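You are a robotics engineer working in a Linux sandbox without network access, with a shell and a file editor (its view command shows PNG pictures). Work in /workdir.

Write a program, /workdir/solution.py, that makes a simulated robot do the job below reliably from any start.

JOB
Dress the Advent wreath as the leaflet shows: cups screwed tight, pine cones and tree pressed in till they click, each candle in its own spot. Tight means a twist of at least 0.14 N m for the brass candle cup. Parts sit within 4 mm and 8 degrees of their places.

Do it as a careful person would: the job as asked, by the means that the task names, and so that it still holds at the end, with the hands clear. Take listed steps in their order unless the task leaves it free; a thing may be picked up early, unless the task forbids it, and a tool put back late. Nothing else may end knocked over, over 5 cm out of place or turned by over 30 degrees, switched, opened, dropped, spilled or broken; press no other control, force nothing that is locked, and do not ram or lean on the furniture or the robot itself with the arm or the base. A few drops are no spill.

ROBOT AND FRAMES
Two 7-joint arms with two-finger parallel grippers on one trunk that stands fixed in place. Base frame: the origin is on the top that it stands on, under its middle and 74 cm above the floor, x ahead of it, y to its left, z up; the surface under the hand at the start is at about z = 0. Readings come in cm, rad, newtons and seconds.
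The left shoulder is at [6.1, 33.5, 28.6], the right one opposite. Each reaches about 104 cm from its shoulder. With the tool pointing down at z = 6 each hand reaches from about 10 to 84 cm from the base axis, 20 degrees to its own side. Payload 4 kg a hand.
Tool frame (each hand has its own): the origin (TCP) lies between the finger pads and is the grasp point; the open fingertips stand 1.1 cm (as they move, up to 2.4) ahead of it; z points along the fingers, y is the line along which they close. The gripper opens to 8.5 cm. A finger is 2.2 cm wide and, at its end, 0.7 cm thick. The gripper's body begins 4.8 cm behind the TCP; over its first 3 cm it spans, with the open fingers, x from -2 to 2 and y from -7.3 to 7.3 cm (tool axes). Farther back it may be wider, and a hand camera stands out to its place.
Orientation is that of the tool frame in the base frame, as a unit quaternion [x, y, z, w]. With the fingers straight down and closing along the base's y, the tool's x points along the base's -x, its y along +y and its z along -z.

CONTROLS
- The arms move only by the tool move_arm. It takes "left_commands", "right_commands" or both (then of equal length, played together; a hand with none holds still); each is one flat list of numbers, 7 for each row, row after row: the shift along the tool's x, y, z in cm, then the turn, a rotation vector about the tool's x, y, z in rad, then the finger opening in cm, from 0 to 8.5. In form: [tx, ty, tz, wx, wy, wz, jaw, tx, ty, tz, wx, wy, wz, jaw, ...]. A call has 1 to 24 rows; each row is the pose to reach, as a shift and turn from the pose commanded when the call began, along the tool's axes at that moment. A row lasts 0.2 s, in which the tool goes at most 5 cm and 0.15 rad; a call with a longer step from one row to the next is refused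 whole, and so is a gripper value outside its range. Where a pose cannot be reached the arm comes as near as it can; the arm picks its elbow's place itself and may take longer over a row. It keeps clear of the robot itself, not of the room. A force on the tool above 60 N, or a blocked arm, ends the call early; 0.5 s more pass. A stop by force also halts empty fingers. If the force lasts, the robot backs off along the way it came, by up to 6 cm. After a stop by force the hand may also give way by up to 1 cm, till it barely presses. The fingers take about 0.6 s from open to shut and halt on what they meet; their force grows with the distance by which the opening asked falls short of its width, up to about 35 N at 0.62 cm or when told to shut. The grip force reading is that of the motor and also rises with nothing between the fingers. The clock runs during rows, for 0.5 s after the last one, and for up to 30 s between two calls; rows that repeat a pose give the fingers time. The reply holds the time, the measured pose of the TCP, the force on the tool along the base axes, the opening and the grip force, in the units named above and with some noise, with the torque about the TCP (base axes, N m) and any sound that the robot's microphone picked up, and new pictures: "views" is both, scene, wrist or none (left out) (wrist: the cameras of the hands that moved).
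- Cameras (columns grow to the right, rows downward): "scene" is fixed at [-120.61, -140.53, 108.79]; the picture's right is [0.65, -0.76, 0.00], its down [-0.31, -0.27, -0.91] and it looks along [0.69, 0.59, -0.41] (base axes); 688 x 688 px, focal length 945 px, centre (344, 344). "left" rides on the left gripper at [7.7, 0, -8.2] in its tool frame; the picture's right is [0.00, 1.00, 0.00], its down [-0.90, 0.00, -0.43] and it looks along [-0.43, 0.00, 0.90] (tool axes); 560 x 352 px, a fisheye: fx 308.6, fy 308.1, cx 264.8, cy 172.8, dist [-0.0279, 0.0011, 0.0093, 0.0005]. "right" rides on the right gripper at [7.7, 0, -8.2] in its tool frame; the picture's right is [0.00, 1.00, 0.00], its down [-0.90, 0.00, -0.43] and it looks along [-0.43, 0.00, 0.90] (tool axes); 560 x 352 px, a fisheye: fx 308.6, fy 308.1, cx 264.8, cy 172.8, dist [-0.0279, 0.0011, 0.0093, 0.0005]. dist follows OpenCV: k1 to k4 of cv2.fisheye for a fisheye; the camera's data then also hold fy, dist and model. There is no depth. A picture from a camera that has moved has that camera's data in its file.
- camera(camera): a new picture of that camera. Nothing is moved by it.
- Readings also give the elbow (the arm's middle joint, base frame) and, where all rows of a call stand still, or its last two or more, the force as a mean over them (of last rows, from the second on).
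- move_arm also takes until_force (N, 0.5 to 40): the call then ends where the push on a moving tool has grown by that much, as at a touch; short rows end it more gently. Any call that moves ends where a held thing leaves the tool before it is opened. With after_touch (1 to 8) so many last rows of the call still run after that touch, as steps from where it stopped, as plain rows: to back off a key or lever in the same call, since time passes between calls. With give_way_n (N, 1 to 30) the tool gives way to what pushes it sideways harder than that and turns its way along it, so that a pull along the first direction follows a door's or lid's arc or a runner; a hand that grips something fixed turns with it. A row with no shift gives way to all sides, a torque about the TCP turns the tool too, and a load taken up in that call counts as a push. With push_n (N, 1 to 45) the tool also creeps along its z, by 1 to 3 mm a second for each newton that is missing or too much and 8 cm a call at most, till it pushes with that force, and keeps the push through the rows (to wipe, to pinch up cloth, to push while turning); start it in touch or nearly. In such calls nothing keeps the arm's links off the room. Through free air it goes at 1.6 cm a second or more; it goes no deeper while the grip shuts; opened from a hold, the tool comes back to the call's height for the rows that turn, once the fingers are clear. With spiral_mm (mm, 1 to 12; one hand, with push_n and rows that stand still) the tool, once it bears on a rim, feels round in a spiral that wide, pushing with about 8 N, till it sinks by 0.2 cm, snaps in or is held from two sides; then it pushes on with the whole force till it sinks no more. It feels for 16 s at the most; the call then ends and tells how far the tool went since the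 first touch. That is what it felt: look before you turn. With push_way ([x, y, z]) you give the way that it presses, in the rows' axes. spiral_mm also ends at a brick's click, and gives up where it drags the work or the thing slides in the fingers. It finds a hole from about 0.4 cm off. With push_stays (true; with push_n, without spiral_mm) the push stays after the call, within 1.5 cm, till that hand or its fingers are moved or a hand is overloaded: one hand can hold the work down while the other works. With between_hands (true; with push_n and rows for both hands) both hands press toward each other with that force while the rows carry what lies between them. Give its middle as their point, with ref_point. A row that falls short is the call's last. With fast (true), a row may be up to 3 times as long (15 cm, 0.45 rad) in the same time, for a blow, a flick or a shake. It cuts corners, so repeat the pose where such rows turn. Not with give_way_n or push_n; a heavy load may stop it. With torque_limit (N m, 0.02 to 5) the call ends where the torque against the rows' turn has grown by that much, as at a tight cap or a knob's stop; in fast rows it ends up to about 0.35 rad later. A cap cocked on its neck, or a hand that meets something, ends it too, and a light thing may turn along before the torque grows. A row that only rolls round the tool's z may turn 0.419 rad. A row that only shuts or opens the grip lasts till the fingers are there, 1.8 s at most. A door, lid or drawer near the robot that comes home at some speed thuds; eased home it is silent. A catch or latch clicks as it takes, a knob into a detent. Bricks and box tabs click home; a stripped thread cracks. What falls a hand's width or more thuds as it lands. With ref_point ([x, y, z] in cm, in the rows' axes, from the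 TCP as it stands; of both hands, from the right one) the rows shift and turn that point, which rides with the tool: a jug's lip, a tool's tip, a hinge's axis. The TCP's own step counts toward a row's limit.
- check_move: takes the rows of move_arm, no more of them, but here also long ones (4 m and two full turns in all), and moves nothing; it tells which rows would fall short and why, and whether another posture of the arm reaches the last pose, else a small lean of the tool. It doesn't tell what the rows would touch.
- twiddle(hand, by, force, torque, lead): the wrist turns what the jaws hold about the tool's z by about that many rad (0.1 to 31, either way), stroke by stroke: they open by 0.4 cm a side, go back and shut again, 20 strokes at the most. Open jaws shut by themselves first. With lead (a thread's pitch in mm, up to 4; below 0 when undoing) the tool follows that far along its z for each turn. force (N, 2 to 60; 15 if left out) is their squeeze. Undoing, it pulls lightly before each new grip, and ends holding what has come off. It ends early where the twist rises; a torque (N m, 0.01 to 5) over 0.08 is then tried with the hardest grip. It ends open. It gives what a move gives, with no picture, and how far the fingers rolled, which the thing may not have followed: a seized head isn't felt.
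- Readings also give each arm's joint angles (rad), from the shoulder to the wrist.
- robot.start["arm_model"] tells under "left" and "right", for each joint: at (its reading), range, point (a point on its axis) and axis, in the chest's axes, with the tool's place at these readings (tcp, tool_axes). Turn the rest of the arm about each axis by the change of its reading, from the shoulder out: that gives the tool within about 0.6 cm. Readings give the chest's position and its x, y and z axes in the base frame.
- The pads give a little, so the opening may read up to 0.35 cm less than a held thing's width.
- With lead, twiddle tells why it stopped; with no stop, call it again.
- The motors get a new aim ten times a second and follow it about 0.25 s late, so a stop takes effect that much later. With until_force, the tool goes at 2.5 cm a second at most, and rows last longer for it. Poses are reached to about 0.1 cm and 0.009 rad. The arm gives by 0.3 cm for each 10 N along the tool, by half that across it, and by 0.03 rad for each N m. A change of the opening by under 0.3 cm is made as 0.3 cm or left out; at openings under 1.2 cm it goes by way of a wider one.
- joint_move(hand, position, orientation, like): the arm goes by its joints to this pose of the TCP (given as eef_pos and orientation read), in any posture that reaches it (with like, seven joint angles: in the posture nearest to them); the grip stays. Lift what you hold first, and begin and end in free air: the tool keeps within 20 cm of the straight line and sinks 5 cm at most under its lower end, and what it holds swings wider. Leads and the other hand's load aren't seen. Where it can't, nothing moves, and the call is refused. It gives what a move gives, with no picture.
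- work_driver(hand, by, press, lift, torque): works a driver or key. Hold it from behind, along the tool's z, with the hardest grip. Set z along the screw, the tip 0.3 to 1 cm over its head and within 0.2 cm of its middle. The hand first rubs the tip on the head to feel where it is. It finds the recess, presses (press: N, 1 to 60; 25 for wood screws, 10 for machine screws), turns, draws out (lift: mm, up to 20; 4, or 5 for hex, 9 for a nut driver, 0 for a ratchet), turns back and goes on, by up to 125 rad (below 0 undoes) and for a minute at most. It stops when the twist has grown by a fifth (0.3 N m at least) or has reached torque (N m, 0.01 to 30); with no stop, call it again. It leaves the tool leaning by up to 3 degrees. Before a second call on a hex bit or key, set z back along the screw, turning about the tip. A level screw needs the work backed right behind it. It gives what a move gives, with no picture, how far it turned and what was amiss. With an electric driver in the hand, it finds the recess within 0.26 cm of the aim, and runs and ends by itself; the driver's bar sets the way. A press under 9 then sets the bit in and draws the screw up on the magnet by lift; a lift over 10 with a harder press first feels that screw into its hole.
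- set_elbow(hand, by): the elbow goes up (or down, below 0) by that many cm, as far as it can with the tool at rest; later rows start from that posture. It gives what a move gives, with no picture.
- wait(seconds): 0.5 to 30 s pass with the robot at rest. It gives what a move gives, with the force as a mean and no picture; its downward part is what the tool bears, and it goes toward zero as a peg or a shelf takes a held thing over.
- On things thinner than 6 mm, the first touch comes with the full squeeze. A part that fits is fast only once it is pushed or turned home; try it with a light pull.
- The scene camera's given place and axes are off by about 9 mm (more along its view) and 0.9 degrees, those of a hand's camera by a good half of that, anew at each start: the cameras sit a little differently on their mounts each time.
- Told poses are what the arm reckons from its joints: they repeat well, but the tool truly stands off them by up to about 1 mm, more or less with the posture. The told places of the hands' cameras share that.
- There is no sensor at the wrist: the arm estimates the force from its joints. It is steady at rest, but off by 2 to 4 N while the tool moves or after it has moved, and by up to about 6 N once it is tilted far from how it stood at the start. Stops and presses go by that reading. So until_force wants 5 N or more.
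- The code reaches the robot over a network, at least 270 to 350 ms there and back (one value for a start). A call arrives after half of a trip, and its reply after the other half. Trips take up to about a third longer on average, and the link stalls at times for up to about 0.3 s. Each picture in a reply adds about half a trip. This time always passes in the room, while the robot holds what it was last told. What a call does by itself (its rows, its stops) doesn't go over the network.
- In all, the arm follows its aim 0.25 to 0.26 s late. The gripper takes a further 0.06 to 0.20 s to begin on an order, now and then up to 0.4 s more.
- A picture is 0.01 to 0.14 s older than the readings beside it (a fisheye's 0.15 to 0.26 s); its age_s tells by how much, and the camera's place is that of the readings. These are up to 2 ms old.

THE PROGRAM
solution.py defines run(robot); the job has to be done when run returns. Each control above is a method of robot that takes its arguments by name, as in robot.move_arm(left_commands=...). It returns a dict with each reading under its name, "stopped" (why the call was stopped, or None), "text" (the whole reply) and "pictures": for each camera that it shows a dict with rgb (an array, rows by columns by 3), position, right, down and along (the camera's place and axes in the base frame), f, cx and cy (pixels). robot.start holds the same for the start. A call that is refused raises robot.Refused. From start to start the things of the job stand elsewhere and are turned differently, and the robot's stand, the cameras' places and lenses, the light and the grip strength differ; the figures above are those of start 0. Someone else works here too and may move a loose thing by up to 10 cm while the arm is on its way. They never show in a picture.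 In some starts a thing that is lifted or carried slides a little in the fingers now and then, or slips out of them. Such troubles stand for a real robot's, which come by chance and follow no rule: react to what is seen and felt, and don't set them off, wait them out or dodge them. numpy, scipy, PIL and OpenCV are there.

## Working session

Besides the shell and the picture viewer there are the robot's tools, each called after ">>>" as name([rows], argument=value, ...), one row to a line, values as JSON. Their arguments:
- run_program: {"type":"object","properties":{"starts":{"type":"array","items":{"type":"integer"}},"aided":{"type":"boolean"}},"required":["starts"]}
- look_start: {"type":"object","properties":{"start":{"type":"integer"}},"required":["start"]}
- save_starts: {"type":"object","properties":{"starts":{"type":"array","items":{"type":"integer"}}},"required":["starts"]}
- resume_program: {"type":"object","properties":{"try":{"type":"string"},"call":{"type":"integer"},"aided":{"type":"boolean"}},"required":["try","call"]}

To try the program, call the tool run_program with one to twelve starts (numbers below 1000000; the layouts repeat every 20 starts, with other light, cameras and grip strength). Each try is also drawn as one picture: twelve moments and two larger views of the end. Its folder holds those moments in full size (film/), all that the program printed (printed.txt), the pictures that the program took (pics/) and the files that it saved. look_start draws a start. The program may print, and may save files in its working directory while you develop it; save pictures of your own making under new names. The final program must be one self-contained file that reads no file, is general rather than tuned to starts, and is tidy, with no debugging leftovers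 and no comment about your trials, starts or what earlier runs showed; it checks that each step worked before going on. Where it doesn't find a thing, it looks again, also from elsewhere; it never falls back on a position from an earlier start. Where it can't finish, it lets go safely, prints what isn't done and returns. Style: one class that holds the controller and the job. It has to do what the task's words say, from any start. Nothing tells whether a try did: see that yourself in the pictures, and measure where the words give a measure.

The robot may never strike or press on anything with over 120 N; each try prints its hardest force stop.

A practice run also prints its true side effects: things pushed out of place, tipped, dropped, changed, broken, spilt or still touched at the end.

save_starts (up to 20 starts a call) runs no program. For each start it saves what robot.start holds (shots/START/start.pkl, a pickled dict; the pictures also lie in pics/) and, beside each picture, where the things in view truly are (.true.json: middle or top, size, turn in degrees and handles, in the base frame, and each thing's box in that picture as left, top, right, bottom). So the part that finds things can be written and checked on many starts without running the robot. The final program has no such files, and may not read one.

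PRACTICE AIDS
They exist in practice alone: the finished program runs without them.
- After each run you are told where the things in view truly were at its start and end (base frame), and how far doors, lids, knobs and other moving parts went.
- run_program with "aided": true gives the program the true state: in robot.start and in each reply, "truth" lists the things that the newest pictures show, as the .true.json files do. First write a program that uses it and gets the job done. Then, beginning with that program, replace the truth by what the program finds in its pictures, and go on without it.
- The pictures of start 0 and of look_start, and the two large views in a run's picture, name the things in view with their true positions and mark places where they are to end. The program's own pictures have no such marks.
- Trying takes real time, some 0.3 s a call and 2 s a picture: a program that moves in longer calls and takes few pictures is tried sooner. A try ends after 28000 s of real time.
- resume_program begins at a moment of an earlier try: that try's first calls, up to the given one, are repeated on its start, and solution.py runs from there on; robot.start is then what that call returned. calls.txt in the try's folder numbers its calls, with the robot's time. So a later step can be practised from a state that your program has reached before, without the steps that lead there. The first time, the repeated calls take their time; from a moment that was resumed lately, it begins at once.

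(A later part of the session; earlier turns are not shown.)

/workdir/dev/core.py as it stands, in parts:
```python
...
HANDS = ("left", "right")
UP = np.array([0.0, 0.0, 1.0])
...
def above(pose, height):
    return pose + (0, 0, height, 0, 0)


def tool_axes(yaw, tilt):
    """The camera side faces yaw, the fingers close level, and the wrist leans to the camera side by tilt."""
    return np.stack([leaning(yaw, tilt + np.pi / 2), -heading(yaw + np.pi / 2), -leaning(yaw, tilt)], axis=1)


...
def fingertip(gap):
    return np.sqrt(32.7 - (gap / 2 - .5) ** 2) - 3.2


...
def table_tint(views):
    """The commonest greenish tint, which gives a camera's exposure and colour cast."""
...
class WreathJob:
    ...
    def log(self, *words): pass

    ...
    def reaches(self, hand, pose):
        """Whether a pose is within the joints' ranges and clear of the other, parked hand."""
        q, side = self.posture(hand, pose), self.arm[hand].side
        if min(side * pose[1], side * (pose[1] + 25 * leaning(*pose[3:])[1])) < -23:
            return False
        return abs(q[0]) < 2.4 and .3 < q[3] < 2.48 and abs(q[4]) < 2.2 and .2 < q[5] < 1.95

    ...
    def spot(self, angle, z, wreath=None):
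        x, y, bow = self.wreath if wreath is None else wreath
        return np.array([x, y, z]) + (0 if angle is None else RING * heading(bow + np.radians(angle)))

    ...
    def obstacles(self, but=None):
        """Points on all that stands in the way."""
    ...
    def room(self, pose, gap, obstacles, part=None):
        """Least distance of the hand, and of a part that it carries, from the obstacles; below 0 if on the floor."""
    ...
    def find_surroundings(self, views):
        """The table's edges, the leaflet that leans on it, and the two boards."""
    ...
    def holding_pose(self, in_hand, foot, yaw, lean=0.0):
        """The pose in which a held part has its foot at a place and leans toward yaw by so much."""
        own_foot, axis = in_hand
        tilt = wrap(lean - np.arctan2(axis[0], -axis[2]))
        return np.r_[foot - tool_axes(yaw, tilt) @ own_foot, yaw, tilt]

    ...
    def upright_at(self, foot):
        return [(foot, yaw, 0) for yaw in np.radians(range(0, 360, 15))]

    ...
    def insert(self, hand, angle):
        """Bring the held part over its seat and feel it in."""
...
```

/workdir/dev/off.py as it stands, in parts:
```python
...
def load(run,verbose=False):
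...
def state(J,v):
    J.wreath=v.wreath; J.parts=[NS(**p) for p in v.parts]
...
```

View /workdir/runs/014_start47/film.png

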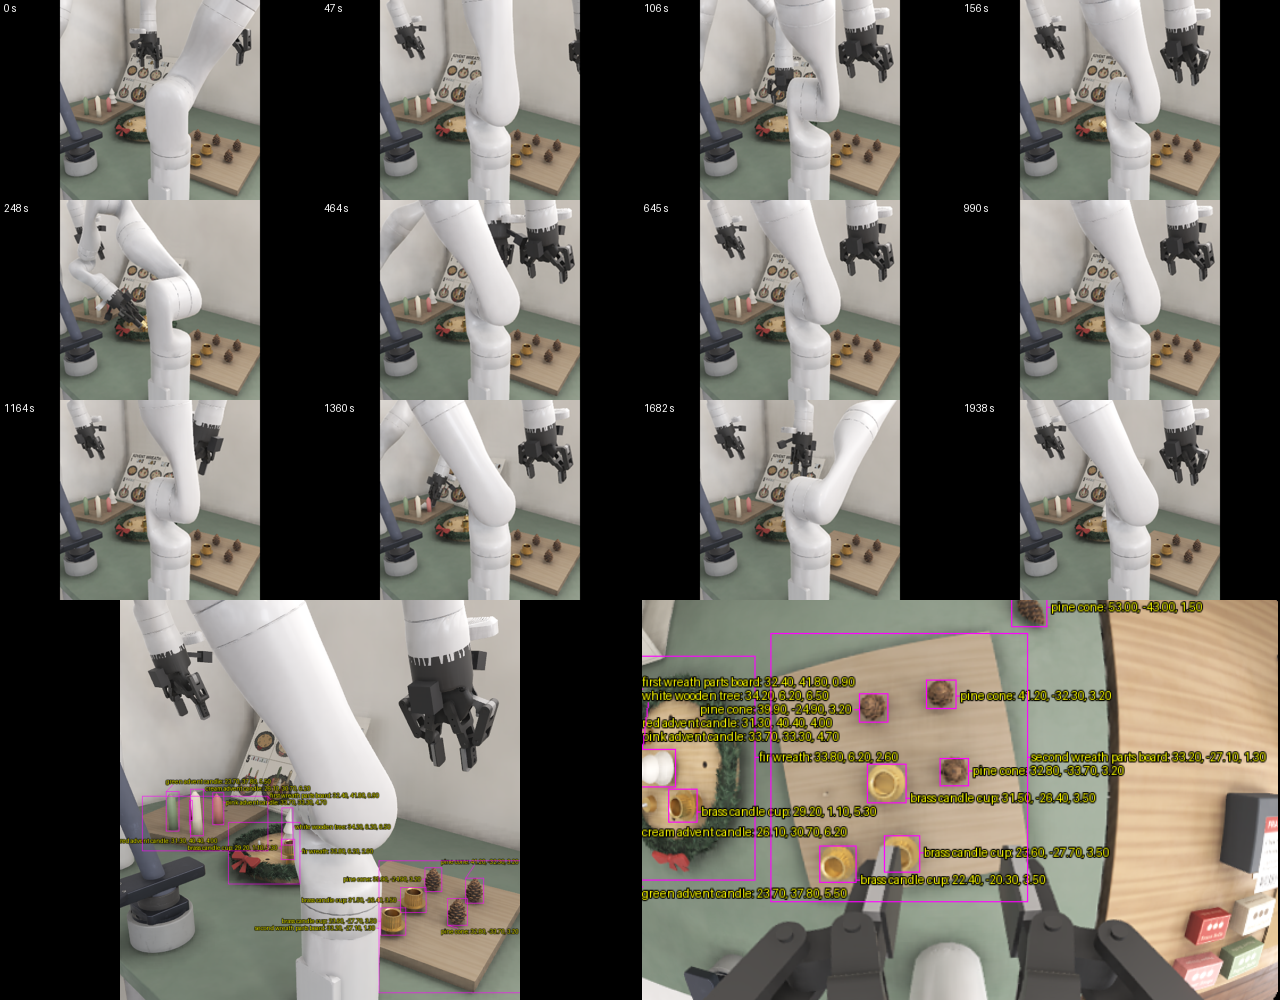

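```bash
cd /workdir && cat > dev/lg.py <<'E'
import sys,re,glob
run,a,b=sys.argv[1],int(sys.argv[2]),int(sys.argv[3]); drop=sys.argv[4] if len(sys.argv)>4 else r'travel|swing|find_wreath|leaflet|board|any_way_up|True$|parts $'
n=0
for l in open(glob.glob(f'/workdir/runs/{run}')[0]+'/log.txt'):
    l=l.rstrip('\n'); m=re.match(r'\[(\d+) ',l)
    if m: n=int(m.group(1))
    if a<=n<=b and not re.search(drop,l):
        l=l.replace('np.float64','').replace('array','').replace("'",'').replace('true-in-hand ','').replace('the commanded pose is now the measured one','')
        l=re.sub(r'(\.\d\d)\d+',r'\1',l); l=re.sub(r'^\[(\d+) \d+\]',r'\1',l); print(re.sub(r' +',' ',l)[:250])
E
python3 dev/lg.py 014_start41 224 475
```

```text
225 TROUBLE dropped on purpose
254 wreath 24 score 0.46 twist [-0.51 -0.03 -0.02] holes [0.02 0. 0. ] [34.5 5.86 3.18]
 red [33.75 38.21 0.2 ] [0. 0. 1.] 0.55 True 
 cone [ 32.41 -32.95 0.4 ] [0. 0. 1.] 0.55 True 
 cone [ 39.82 -24.31 0.4 ] [0. 0. 1.] 0.53 True 
 pink [33.63 30.72 0.2 ] [0. 0. 1.] 0.53 True 
 green [25.76 38.39 0.2 ] [0. 0. 1.] 0.52 True 
 cone [ 40.83 -31.72 0.4 ] [0. 0. 1.] 0.52 True 
 cone [ 38.73 -16.89 0.4 ] [0. 0. 1.] 0.51 True 
 tree [35.4 2.96 5.19] [-0.95 0.25 -0.19] 0.44 False 
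 cream [25.69 30.88 0.2 ] [0. 0. 1.] 0.41 False
254 STEP (tree, None)
262 examined tree [35.56 3.04 5.53] [-0.95 0.24 -0.19] 0.42
262 plan tree [35.56 3.04 5.53] [-0.95 0.24 -0.19] {cost: 1.37, hand: right, height: 8.5, width: 2.9, risk: 0.1, offset: [-8.99, 2.27, -0.43, 2.89, 0.65], spare: 1.0, merit: -2.7, goal: (([34.5 , 5.86, 1. ]), (2.87), 0)}
267 locate tree 0.5 [-0.08 0.07]
269 locate tree 0.14 [0.23 0. ]
269 TROUBLE the tree is no longer in its place
297 wreath 16 score 0.44 twist [-0.51 -0.04 -0.02] holes [ 0.02 0.01 -0. ] [34.5 5.86 3.18]
 red [33.71 38.2 0.2 ] [0. 0. 1.] 0.51 True 
 pink [33.6 30.73 0.2 ] [0. 0. 1.] 0.47 True 
 cone [ 32.41 -32.93 0.4 ] [0. 0. 1.] 0.46 True 
 green [25.73 38.37 0.2 ] [0. 0. 1.] 0.46 True 
 cone [ 39.8 -24.26 0.4 ] [0. 0. 1.] 0.45 True 
 cone [ 38.72 -16.84 0.4 ] [0. 0. 1.] 0.45 False 
 cone [ 40.81 -31.69 0.4 ] [0. 0. 1.] 0.43 False 
 tree [35.33 2.98 5.24] [-0.95 0.25 -0.2 ] 0.43 False 
 cream [25.67 30.88 0.2 ] [0. 0. 1.] 0.36 False
297 STEP (tree, None)
304 examined tree [35.59 3.02 5.5 ] [-0.95 0.24 -0.19] 0.4
304 plan tree [35.59 3.02 5.5 ] [-0.95 0.24 -0.19] {cost: 1.16, hand: right, height: 8.5, width: 2.9, risk: 0.1, offset: [-8.83, 2.25, -0.29, 2.89, 0.52], spare: 1.0, merit: -3.05, goal: (([34.5 , 5.86, 1. ]), (2.61), 0)}
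309 locate tree 0.5 [0.03 0.06]
311 locate tree 0.36 [0. 0.04]
315 gripped 2.76 at [26.79 5.37 5.21 2.89 0.52]
318 view 94 insert:1124 err [ 0.19 -0.11 0.03] tilt 1 vs 0 gap 2.76 
318 held tree 0.49 [ 0. -0.11 -0.02] [ 0.95 0.01 -0.32]
318 wreath 1 score 0.17 twist [ 0.01 -0.11 0.01] holes [ 0.34 -0.04 0. ] [34.84 5.81 3.18]
320 view 95 insert:1124 err [ 0.12 -0.1 -0.01] tilt 1 vs 0 gap 2.76 
320 held tree 0.46 [ 0.01 -0.09 0.01] [ 0.95 0.01 -0.32]
320 wreath 0 score 0.0 twist [0. 0. 0.] holes [0. 0. 0.] [34.84 5.81 3.18]
320 TROUBLE the wreath is no longer in its place
355 wreath 19 score 0.45 twist [-0.5 -0.02 -0.02] holes [-0.01 0.02 0. ] [34.48 5.87 3.18]
 cone [ 32.39 -32.96 0.4 ] [0. 0. 1.] 0.51 True 
 cone [ 39.78 -24.32 0.4 ] [0. 0. 1.] 0.49 True 
 cone [ 38.7 -16.89 0.4 ] [0. 0. 1.] 0.49 True 
 cone [ 40.81 -31.71 0.4 ] [0. 0. 1.] 0.49 True 
 red [33.71 38.21 0.2 ] [0. 0. 1.] 0.47 True 
 pink [33.57 30.74 0.2 ] [0. 0. 1.] 0.45 True 
 green [25.79 38.41 0.2 ] [0. 0. 1.] 0.43 False 
 tree [35.38 2.97 5.3 ] [-0.95 0.26 -0.2 ] 0.38 False 
 cream [25.67 30.89 0.2 ] [0. 0. 1.] 0.37 False
355 STEP (tree, None)
362 examined tree [35.54 2.99 5.43] [-0.95 0.26 -0.19] 0.42
362 plan tree [35.54 2.99 5.43] [-0.95 0.26 -0.19] {cost: 1.16, hand: right, height: 8.5, width: 2.9, risk: 0.1, offset: [-8.81, 2.38, -0.25, 2.88, 0.52], spare: 1.0, merit: -3.1, goal: (([34.48, 5.87, 1. ]), (2.61), 0)}
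367 locate tree 0.5 [0.06 0.02]
369 locate tree 0.33 [0.03 0. ]
374 gripped 2.76 at [26.82 5.39 5.18 2.88 0.52]
377 view 113 insert:1124 err [ 0.17 0.03 -0.02] tilt 1 vs 0 gap 2.76 
377 held tree 0.49 [ 0.02 -0.06 -0.05] [ 0.95 0.01 -0.32]
377 wreath 1 score 0.18 twist [ 0. -0.1 0.01] holes [ 0.32 -0.09 0. ] [34.8 5.78 3.18]
379 view 114 insert:1124 err [ 0.18 -0. 0.08] tilt 1 vs 0 gap 2.76 
379 held tree 0.47 [ 0.09 -0.03 -0.04] [ 0.94 0. -0.33]
379 wreath 0 score 0.0 twist [0. 0. 0.] holes [0. 0. 0.] [34.8 5.78 3.18]
379 TROUBLE the wreath is no longer in its place
415 wreath 23 score 0.45 twist [-0.5 -0.02 -0.02] holes [0.01 0.01 0. ] [34.5 5.85 3.18]
 red [33.76 38.2 0.2 ] [0. 0. 1.] 0.55 True 
 cone [ 32.42 -32.95 0.4 ] [0. 0. 1.] 0.52 True 
 green [25.76 38.39 0.2 ] [0. 0. 1.] 0.51 True 
 cone [ 39.83 -24.32 0.4 ] [0. 0. 1.] 0.51 True 
 cone [ 40.84 -31.72 0.4 ] [0. 0. 1.] 0.51 True 
 pink [33.63 30.72 0.2 ] [0. 0. 1.] 0.50 True 
 cone [ 38.76 -16.89 0.4 ] [0. 0. 1.] 0.49 True 
 tree [35.44 2.8 5.2 ] [-0.95 0.26 -0.19] 0.43 False 
 cream [25.71 30.87 0.2 ] [0. 0. 1.] 0.42 False
415 STEP (cone, 90)
415 plan cone [ 38.76 -16.89 0.4 ] [0. 0. 1.] {cost: 0.0, hand: right, height: 3.1, width: 2.86, risk: 0.0, offset: [-0.0, 0.0, 4.54, 1.57, 0.0], spare: 1.8, merit: 1.8, goal: (([34.77, -1.34, 1. ]), (0.78), 0)}
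418 locate cone 0.46 [0.03 0.07]
420 locate cone 0.44 [-0.05 -0.04]
424 gripped 3.16 at [ 38.74 -16.87 4.94 1.57 0. ]
426 DROP (cone, 90) 0.55 [36.46 -8.36 8.41]
428 TROUBLE dropped on purpose
455 wreath 19 score 0.45 twist [-0.53 -0.03 -0.02] holes [ 0. 0.01 -0. ] [34.45 5.87 3.18]
 red [33.71 38.18 0.2 ] [0. 0. 1.] 0.55 True 
 cone [ 32.39 -32.94 0.4 ] [0. 0. 1.] 0.53 True 
 pink [33.59 30.7 0.2 ] [0. 0. 1.] 0.52 True 
 cone [ 39.78 -24.29 0.4 ] [0. 0. 1.] 0.51 True 
 cone [ 40.8 -31.72 0.4 ] [0. 0. 1.] 0.51 True 
 green [25.73 38.37 0.2 ] [0. 0. 1.] 0.49 True 
 cone [ 50.32 -11.55 2.19] [-0.31 0.91 -0.26] 0.44 False 
 tree [35.37 2.87 5.26] [-0.95 0.26 -0.19] 0.43 False 
 cream [25.67 30.88 0.2 ] [0. 0. 1.] 0.40 False
455 STEP (cone, 90)
463 examined cone [ 50.53 -11.59 2.06] [-0.34 0.92 -0.21] 0.39
463 plan cone [ 50.53 -11.59 2.06] [-0.34 0.92 -0.21] None
463 plan cone [ 50.53 -11.59 2.06] [-0.34 0.92 -0.21] {cost: 0.18, hand: right, height: 3.1, width: 2.86, risk: 0.11, offset: [-1.05, 2.84, 0.78, 5.07, 0.0], spare: 1.8, merit: 2.29, goal: (([ 54.61, -39.74, 1.78]), (0.95), -1.7)}
468 locate cone 0.4 [-0.04 0.08]
470 locate cone 0.38 [-0.02 0.02]
475 gripped 3.13 at [49.43 -8.64 2.84 5.07 0. ]
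```

```bash
cd /workdir && cat >> dev/off.py <<'E'
def at_call(run,n):
    """job in the state of the last view taken up to call n"""
    J,V=load(run); v=[v for v in V if v.call<=n][-1]
    H=[w for w in V if w.tag.startswith('survey') and w.call<=n][-12:]
    for h in HANDS: J.table[h]=table_tint([w for w in H if w.hand==h])
    J.wreath=v.wreath; J.find_surroundings(H); state(J,v)
    return J,V,v
E
cat > /tmp/t5.py <<'E'
import sys; sys.path.insert(0,'/workdir/dev')
from off import *
J,V,v=at_call('014_start43',1000)
ob=J.obstacles()
print(J.wreath,[(p.kind,p.step) for p in J.parts if p.step])
for ang in (90,180,0,270):
  for skew in (-75,-67,-60,-52,-45,-37,-30,30,37,45,52):
    row=[]
    for hand in HANDS:
      t=np.radians(skew); axes=tool_axes(0,t); ih=((-3.1*UP+(fingertip(2.86)-.7)*axes[:,2])@axes,UP@axes)
      s=''
      for goal in J.upright_at(J.spot(ang,1.0)):
        p=J.holding_pose(ih,*goal); r=min(J.room(above(p,h),3.46,ob) for h in (0,1.7,5)); ok=all(J.reaches(hand,above(p,h)) for h in (0,5))
        s+='#' if ok and r>.1 else 'r' if r>.1 else ',' if r>-.3 else '.'
      row.append(s)
    print(ang,skew,*row)
E
python3 /tmp/t5.py
```

```text
[33.63  6.96  3.09] [('cup', ('cup', 45)), ('cup', ('cup', 315)), ('cup', ('cup', 225)), ('cup', ('cup', 135)), ('tree', ('tree', None))]
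90 -75 ........................ ........................
90 -67 ........................ ........................
90 -60 ....,,,,,............... ....,,,,,...............
90 -52 ....###r,............... ....rr##,...............
90 -45 ....####,....,.......... ....rr##,....,..........
90 -37 ....####,...,.........., ....rr##,...,..........,
90 -30 ..,,####,,..,.........., ..,,rr##,,..,..........,
90 30 ,..........,..,,####,,.. ,..........,..,,rr##,,..
90 37 ,...............####,... ,...............rr##,...
90 45 ................####,... ................rr##,...
90 52 ........................ ........................
180 -75 ........................ ........................
180 -67 ........................ ........................
180 -60 ..........,............. ..........,.............
180 -52 ..........rr#........... ..........##r...........
180 -45 ..........###........... ..........###...........
180 -37 .....,....####,......... .....,....####,.........
180 -30 .....,..,,####,,..,..... .....,..,,####,,..,.....
180 30 ##,,..,..........,..,,## ##,,..,..........,..,,##
180 37 ##,..............,....## ##,..............,....##
180 45 #.....................## #.....................##
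180 52 #.....................rr r.....................##
0 -75 ........................ ........................
0 -67 ........................ ........................
0 -60 ........................ ........................
0 -52 ,......................, ,......................,
0 -45 r,,...................,r #,,...................,#
0 -37 r##...,..........,....rr ###...,..........,....##
0 -30 ###,..,..........,..,,rr ###,..,..........,..,,##
0 30 .....,..,,rr###,..,..... .....,..,,#####,..,.....
0 37 .....,....rrr##...,..... .....,....#####...,.....
0 45 ..........,rr........... ..........,##...........
0 52 ...........,,........... ...........,,...........
270 -75 ........................ ........................
270 -67 ........................ ........................
270 -60 ...............,,,...... ...............,,,......
270 -52 ................###rr... ................rrrrr...
270 -45 ................###r,... ................rrrr,...
270 -37 ,..........,...,###r,... ,..........,...,rrrr,...
270 -30 ,..........,..,,###rr,.. ,..........,..,,rrrrr,..
270 30 ..,,###rr,..,.........., ..,,rrrrr,..,..........,
270 37 ...,##..,...,.........., ...,rr..,...,..........,
270 45 ....##.................. ....rr..................
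270 52 ........................ ........................
```

```bash
cd /workdir && sed -i "s/True\$|parts \$/True\\\\s*\$|parts \$|^ *(cream|red|pink|green|cone) .*0\\\\. 0\\\\. 1\\\\.|wreath [0-9][0-9] /" dev/lg.py; echo ==43; python3 dev/lg.py 014_start43 329 425; echo ==45; python3 dev/lg.py 014_start45 74 255; echo ==46;  python3 dev/lg.py 014_start46 204 275; echo ==49;  python3 dev/lg.py 014_start49 98 150
```

```text
==43
329 TROUBLE dropped on purpose
357 wreath 22 score 0.43 twist [-0.35 0.04 0.02] holes [-0.02 -0.01 0. ] [33.63 6.97 3.09]
 red [31.43 37.44 0.2 ] [0. 0. 1.] 0.66 True 
 pink [31.4 29.97 0.2 ] [0. 0. 1.] 0.62 True 
 green [23.42 37.51 0.2 ] [0. 0. 1.] 0.59 True 
 cone [ 28.31 -31.11 0.4 ] [0. 0. 1.] 0.51 True 
 cone [ 36.83 -31.58 0.4 ] [0. 0. 1.] 0.51 True 
 cone [ 37.17 -24.08 0.4 ] [0. 0. 1.] 0.47 True 
 cone [38.29 -9.3 0.26] [-0.85 0.05 0.52] 0.53 False 
 cream [23.39 30.01 0.2 ] [0. 0. 1.] 0.43 False
357 STEP (cone, 90)
365 examined cone [38.19 -9.39 0.29] [-0.88 0.07 0.47] 0.49
365 plan cone [38.19 -9.39 0.29] [-0.88 0.07 0.47] None
365 plan cone [38.19 -9.39 0.29] [-0.88 0.07 0.47] None
365 plan cone [38.19 -9.39 0.29] [-0.88 0.07 0.47] None
365 plan cone [38.19 -9.39 0.29] [-0.88 0.07 0.47] {cost: 0.9, hand: right, height: 3.1, width: 3.89, risk: 3.72, offset: [-3.06, 0.14, 3.69, 8.04, 0.0], spare: 1.8, merit: -1.74, goal: None}
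370 locate cone 0.46 [ 0.06 -0.02]
372 locate cone 0.32 [-0.02 -0.07]
374 gripped 3.9 at [35.17 -9.34 3.99 8.04 0. ]
 STOP 375 move_arm stopped in row 3 (right hand): the held thing left the tool; 
375 LOST cone
375 TROUBLE a part slipped out of the right hand
402 wreath 22 score 0.46 twist [-0.37 0. -0.01] holes [-0.01 -0. 0. ] [33.62 6.96 3.09]
 red [31.42 37.44 0.2 ] [0. 0. 1.] 0.69 True 
 pink [31.39 29.96 0.2 ] [0. 0. 1.] 0.67 True 
 green [23.43 37.49 0.2 ] [0. 0. 1.] 0.61 True 
 cone [ 28.26 -31.15 0.4 ] [0. 0. 1.] 0.56 True 
 cone [ 37.14 -24.08 0.4 ] [0. 0. 1.] 0.51 True 
 cone [ 36.8 -31.58 0.4 ] [0. 0. 1.] 0.50 True 
 cream [23.39 29.99 0.2 ] [0. 0. 1.] 0.45 False 
 cone [ 36.34 -11.53 2.57] [-0.76 0.59 -0.27] 0.43 False
402 STEP (cone, 90)
409 examined cone [ 36.22 -11.51 2.37] [-0.76 0.59 -0.26] 0.36
409 plan cone [ 36.22 -11.51 2.37] [-0.76 0.59 -0.26] None
409 plan cone [ 36.22 -11.51 2.37] [-0.76 0.59 -0.26] None
409 plan cone [ 36.22 -11.51 2.37] [-0.76 0.59 -0.26] None
409 plan cone [ 36.22 -11.51 2.37] [-0.76 0.59 -0.26] {cost: 1.4, hand: right, height: 3.1, width: 3.3, risk: 3.41, offset: [-2.48, 2.42, 1.42, 7.98, 0.26], spare: 1.8, merit: -2.11, goal: None}
414 locate cone 0.32 [-0.01 -0.02]
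416 locate cone 0.22 [-0.07 0.09]
416 TROUBLE the cone is no longer in its place
==45
74 TROUBLE dropped on purpose
101 wreath 22 score 0.0 twist [0. 0. 0.] holes [-0.54 0.12 0.02] [35.43 11.23 3.09]
 red [33.45 42.53 0.2 ] [0. 0. 1.] 0.73 True 
 pink [33.43 35.04 0.2 ] [0. 0. 1.] 0.68 True 
 cup [ 25.37 -20.81 1.8 ] [0. 0. 1.] 0.62 True 
 cup [ 33.36 -20.35 1.8 ] [0. 0. 1.] 0.61 True 
 green [25.46 42.58 0.2 ] [0. 0. 1.] 0.61 True 
 cup [ 24.96 -13.32 1.8 ] [0. 0. 1.] 0.60 True 
 tree [41.92 39.03 0.4 ] [0. 0. 1.] 0.60 True 
 cone [ 42.26 -27.31 0.4 ] [0. 0. 1.] 0.55 True 
 cone [ 33.77 -27.78 0.4 ] [0. 0. 1.] 0.54 True 
 cone [ 41.83 -19.82 0.4 ] [0. 0. 1.] 0.52 True 
 cone [ 41.41 -12.35 0.4 ] [0. 0. 1.] 0.49 True 
 cream [25.41 35.08 0.2 ] [0. 0. 1.] 0.45 True 
 cup [35.02 7.68 5.96] [-0.01 -0.04 -1. ] 0.40 False
101 STEP (cup, 45)
109 examined cup [34.99 7.63 5.91] [ 0.02 -0. -1. ] 0.47
109 plan cup [34.99 7.63 5.91] [ 0.02 -0. -1. ] None
109 plan cup [34.99 7.63 5.91] [ 0.02 -0. -1. ] None
109 plan cup [34.99 7.63 5.91] [ 0.02 -0. -1. ] None
109 plan cup [34.99 7.63 5.91] [ 0.02 -0. -1. ] None
109 plan cup [34.99 7.63 5.91] [ 0.02 -0. -1. ] None
109 plan cup [34.99 7.63 5.91] [ 0.02 -0. -1. ] {cost: 1.8, hand: right, height: 1.35, width: 4.2, risk: 0.77, offset: [0.69, 0.19, -0.15, 0.28, 0.52], spare: 1.8, merit: -1.05, goal: (([ 54.21, -36.41, 2.5 ]), (-1.70), 1.9)}
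115 locate cup 0.43 [ 0.08 -0.07]
117 locate cup 0.38 [ 0.04 -0.03]
122 gripped 4.16 at [35.8 7.71 5.76 0.28 0.52]
134 examined cup [ 54.21 -36.53 2.32] [-0.14 -0.96 -0.25] 0.47
134 plan cup [ 54.21 -36.53 2.32] [-0.14 -0.96 -0.25] None
134 plan cup [ 54.21 -36.53 2.32] [-0.14 -0.96 -0.25] None
134 plan cup [ 54.21 -36.53 2.32] [-0.14 -0.96 -0.25] None
134 plan cup [ 54.21 -36.53 2.32] [-0.14 -0.96 -0.25] {cost: 1.24, hand: right, height: 1.35, width: 4.2, risk: 0.74, offset: [-0.24, -1.65, 1.0, 1.43, -0.26], spare: 1.8, merit: -0.6, goal: (([ 54.16, -36.83, 0.61]), (1.43), -0.77)}
139 locate cup 0.43 [0.02 0. ]
141 locate cup 0.47 [ 0.02 -0.04]
145 gripped 4.16 at [ 54.01 -38.22 3.32 1.43 -0.26]
 STOP 147 move_arm stopped in row 10 (right hand): the held thing left the tool; 
147 LOST cup
147 TROUBLE a part slipped out of the right hand
175 wreath 26 score 0.0 twist [0. 0. 0.] holes [-0.52 0.1 0.01] [35.45 11.25 3.1 ]
 red [33.46 42.54 0.2 ] [0. 0. 1.] 0.72 True 
 pink [33.42 35.05 0.2 ] [0. 0. 1.] 0.65 True 
 cup [ 24.97 -13.33 1.8 ] [0. 0. 1.] 0.63 True 
 cup [ 25.4 -20.81 1.8 ] [0. 0. 1.] 0.62 True 
 tree [41.91 39.06 0.4 ] [0. 0. 1.] 0.60 True 
 green [25.46 42.56 0.2 ] [0. 0. 1.] 0.59 True 
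 cup [ 33.4 -20.36 1.8 ] [0. 0. 1.] 0.54 True 
 cone [ 33.79 -27.79 0.4 ] [0. 0. 1.] 0.54 True 
 cone [ 41.43 -12.34 0.4 ] [0. 0. 1.] 0.54 True 
 cone [ 41.88 -19.83 0.4 ] [0. 0. 1.] 0.54 True 
 cone [ 42.29 -27.3 0.4 ] [0. 0. 1.] 0.52 True 
 cream [25.4 35.08 0.2 ] [0. 0. 1.] 0.46 True 
 cup [ 54.88 -43.35 3.51] [ 0.02 -0.07 -1. ] 0.56 False
175 STEP (cup, 45)
186 examined cup [ 54.91 -43.53 3.52] [-0.01 -0.03 -1. ] 0.7
186 plan cup [ 54.91 -43.53 3.52] [-0.01 -0.03 -1. ] None
186 plan cup [ 54.91 -43.53 3.52] [-0.01 -0.03 -1. ] None
186 plan cup [ 54.91 -43.53 3.52] [-0.01 -0.03 -1. ] None
186 plan cup [ 54.91 -43.53 3.52] [-0.01 -0.03 -1. ] None
186 plan cup [ 54.91 -43.53 3.52] [-0.01 -0.03 -1. ] None
186 plan cup [ 54.91 -43.53 3.52] [-0.01 -0.03 -1. ] {cost: 2.25, hand: right, height: 1.35, width: 4.2, risk: 0.77, offset: [0.11, 0.94, -0.37, 1.44, 0.79], spare: 1.8, merit: -0.97, goal: (([ 53.57, -36.45, 2.5 ]), (-1.30), 1.9)}
191 locate cup 0.25 [0.01 0.09]
193 locate cup 0.26 [ 0.04 -0.05]
198 gripped 4.12 at [ 55.07 -42.55 3.16 1.44 0.79]
214 examined cup [ 53.28 -36.66 2.3 ] [ 0.28 -0.92 -0.25] 0.51
214 plan cup [ 53.28 -36.66 2.3 ] [ 0.28 -0.92 -0.25] None
214 plan cup [ 53.28 -36.66 2.3 ] [ 0.28 -0.92 -0.25] None
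214 plan cup [ 53.28 -36.66 2.3 ] [ 0.28 -0.92 -0.25] None
214 plan cup [ 53.28 -36.66 2.3 ] [ 0.28 -0.92 -0.25] {cost: 1.5, hand: right, height: 1.35, width: 4.2, risk: 0.81, offset: [0.51, -1.67, 1.29, 1.87, -0.26], spare: 1.8, merit: -1.01, goal: (([ 54.16, -36.83, 0.61]), (1.43), -0.77)}
219 locate cup 0.44 [0.06 0. ]
221 locate cup 0.51 [-0. -0.]
226 gripped 4.16 at [ 53.85 -38.33 3.59 1.87 -0.26]
239 examined cup [ 54.36 -36.56 0.65] [ 0.06 -0.71 0.7 ] 0.6
239 plan cup [ 54.36 -36.56 0.65] [ 0.06 -0.71 0.7 ] {cost: 1.0, hand: right, height: 2.6, width: 2.96, risk: 0.2, offset: [0.19, -2.14, 3.93, 1.66, -0.13], spare: 1.8, merit: 0.44, goal: (([30.14, 6.38, 3.6 ]), (1.04), 0)}
242 locate cup 0.59 [ 0.05 -0.04]
244 locate cup 0.5 [ 0.02 -0.02]
246 gripped 2.93 at [ 54.62 -38.76 4.58 1.66 -0.13]
249 view 73 insert:1124 err [ 0.02 -0.05 0.03] tilt 2 vs 0 gap 2.93 
249 held cup 0.34 [ 0.06 -0.02 0.04] [-0.64 0.01 -0.76]
249 wreath 1 score 0.0 twist [0. 0. 0.] holes [0.03 0.01 0. ] [35.48 11.26 3.1 ]
251 view 74 insert:1124 err [ 0. -0. 0.03] tilt 2 vs 1 gap 2.93 
251 held cup 0.34 [ 0.06 -0.05 0.08] [-0.64 0.02 -0.77]
251 wreath 0 score 0.0 twist [0. 0. 0.] holes [0. 0. 0.] [35.48 11.26 3.1 ]
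251 TROUBLE the wreath is no longer in its place
==46
204 TROUBLE dropped on purpose
232 wreath 24 score 0.4 twist [-0.62 0.1 0.02] holes [-0.01 -0.02 0. ] [33.32 5.43 3.14]
 red [31.32 39.35 0.2 ] [0. 0. 1.] 0.64 True 
 pink [32.06 31.91 0.2 ] [0. 0. 1.] 0.62 True 
 tree [40.11 36.78 0.4 ] [0. 0. 1.] 0.56 True 
 green [23.33 38.58 0.2 ] [0. 0. 1.] 0.55 True 
 cone [ 38.43 -28.97 0.4 ] [0. 0. 1.] 0.53 True 
 cone [ 36.45 -36.19 0.4 ] [0. 0. 1.] 0.52 True 
 cone [ 28.23 -33.93 0.4 ] [0. 0. 1.] 0.52 True 
 cone [ 40.37 -21.7 0.4 ] [0. 0. 1.] 0.51 True 
 cream [24.04 31.13 0.2 ] [0. 0. 1.] 0.47 True 
 cup [35.48 -2.74 2.97] [-0.17 0.69 0.7 ] 0.42 False
232 STEP (cup, 225)
240 examined cup [35.39 -2.61 3.09] [-0.17 0.69 0.7 ] 0.53
240 plan cup [35.39 -2.61 3.09] [-0.17 0.69 0.7 ] None
240 plan cup [35.39 -2.61 3.09] [-0.17 0.69 0.7 ] None
240 plan cup [35.39 -2.61 3.09] [-0.17 0.69 0.7 ] None
240 plan cup [35.39 -2.61 3.09] [-0.17 0.69 0.7 ] None
240 plan cup [35.39 -2.61 3.09] [-0.17 0.69 0.7 ] None
240 plan cup [35.39 -2.61 3.09] [-0.17 0.69 0.7 ] None
240 plan cup [35.39 -2.61 3.09] [-0.17 0.69 0.7 ] None
240 plan cup [35.39 -2.61 3.09] [-0.17 0.69 0.7 ] None
240 plan cup [35.39 -2.61 3.09] [-0.17 0.69 0.7 ] None
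240 plan cup [35.39 -2.61 3.09] [-0.17 0.69 0.7 ] {cost: 0.0, hand: right, height: 2.6, width: 4.14, risk: 1.83, offset: [-0.15, 1.5, 3.23, 7.04, 0.0], spare: 1.8, merit: 0.3, goal: None}
245 locate cup 0.55 [ 0.03 -0.01]
247 locate cup 0.59 [0.01 0.01]
250 gripped 4.08 at [35.28 -1.1 6.32 7.04 0. ]
 STOP 252 move_arm stopped in row 5 (right hand): the held thing left the tool; 
252 LOST cup
252 TROUBLE a part slipped out of the right hand
==49
98 TROUBLE dropped on purpose
126 wreath 27 score 0.49 twist [-0.27 -0.04 -0.01] holes [ 0.03 -0.03 -0. ] [34.77 6.58 3.17]
 cup [ 32.33 -26.17 1.8 ] [0. 0. 1.] 0.66 True 
 red [34.47 37.13 0.2 ] [0. 0. 1.] 0.62 True 
 pink [34.47 29.63 0.2 ] [0. 0. 1.] 0.61 True 
 cup [ 24.34 -26.59 1.8 ] [0. 0. 1.] 0.60 True 
 cone [ 32.71 -33.63 0.4 ] [0. 0. 1.] 0.59 True 
 cone [ 41.19 -33.19 0.4 ] [0. 0. 1.] 0.59 True 
 cone [ 40.82 -25.7 0.4 ] [0. 0. 1.] 0.57 True 
 cone [ 40.42 -18.2 0.4 ] [0. 0. 1.] 0.54 True 
 green [26.48 37.18 0.2 ] [0. 0. 1.] 0.54 True 
 tree [42.97 33.65 0.4 ] [0. 0. 1.] 0.52 True 
 cup [37.05 -0.51 4.9 ] [ 0.06 0.96 -0.28] 0.41 False 
 cream [26.49 29.67 0.2 ] [0. 0. 1.] 0.41 False
126 STEP (cup, 135)
133 examined cup [37.2 -0.41 4.86] [ 0.03 0.95 -0.3 ] 0.52
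133 plan cup [37.2 -0.41 4.86] [ 0.03 0.95 -0.3 ] None
133 plan cup [37.2 -0.41 4.86] [ 0.03 0.95 -0.3 ] None
133 plan cup [37.2 -0.41 4.86] [ 0.03 0.95 -0.3 ] None
133 plan cup [37.2 -0.41 4.86] [ 0.03 0.95 -0.3 ] None
133 plan cup [37.2 -0.41 4.86] [ 0.03 0.95 -0.3 ] None
133 plan cup [37.2 -0.41 4.86] [ 0.03 0.95 -0.3 ] None
133 plan cup [37.2 -0.41 4.86] [ 0.03 0.95 -0.3 ] None
133 plan cup [37.2 -0.41 4.86] [ 0.03 0.95 -0.3 ] None
133 plan cup [37.2 -0.41 4.86] [ 0.03 0.95 -0.3 ] None
133 plan cup [37.2 -0.41 4.86] [ 0.03 0.95 -0.3 ] {cost: 0.0, hand: left, height: 2.6, width: 4.04, risk: 1.42, offset: [-0.12, 1.8, 0.64, 5.99, 0.0], spare: 1.8, merit: 1.17, goal: None}
139 locate cup 0.52 [ 0.05 -0.04]
141 locate cup 0.57 [0.01 0. ]
146 gripped 4.0 at [37.14 1.35 5.5 5.99 0. ]
 STOP 148 move_arm stopped in row 4 (left hand): the held thing left the tool; 
148 LOST cup
148 TROUBLE a part slipped out of the left hand
```

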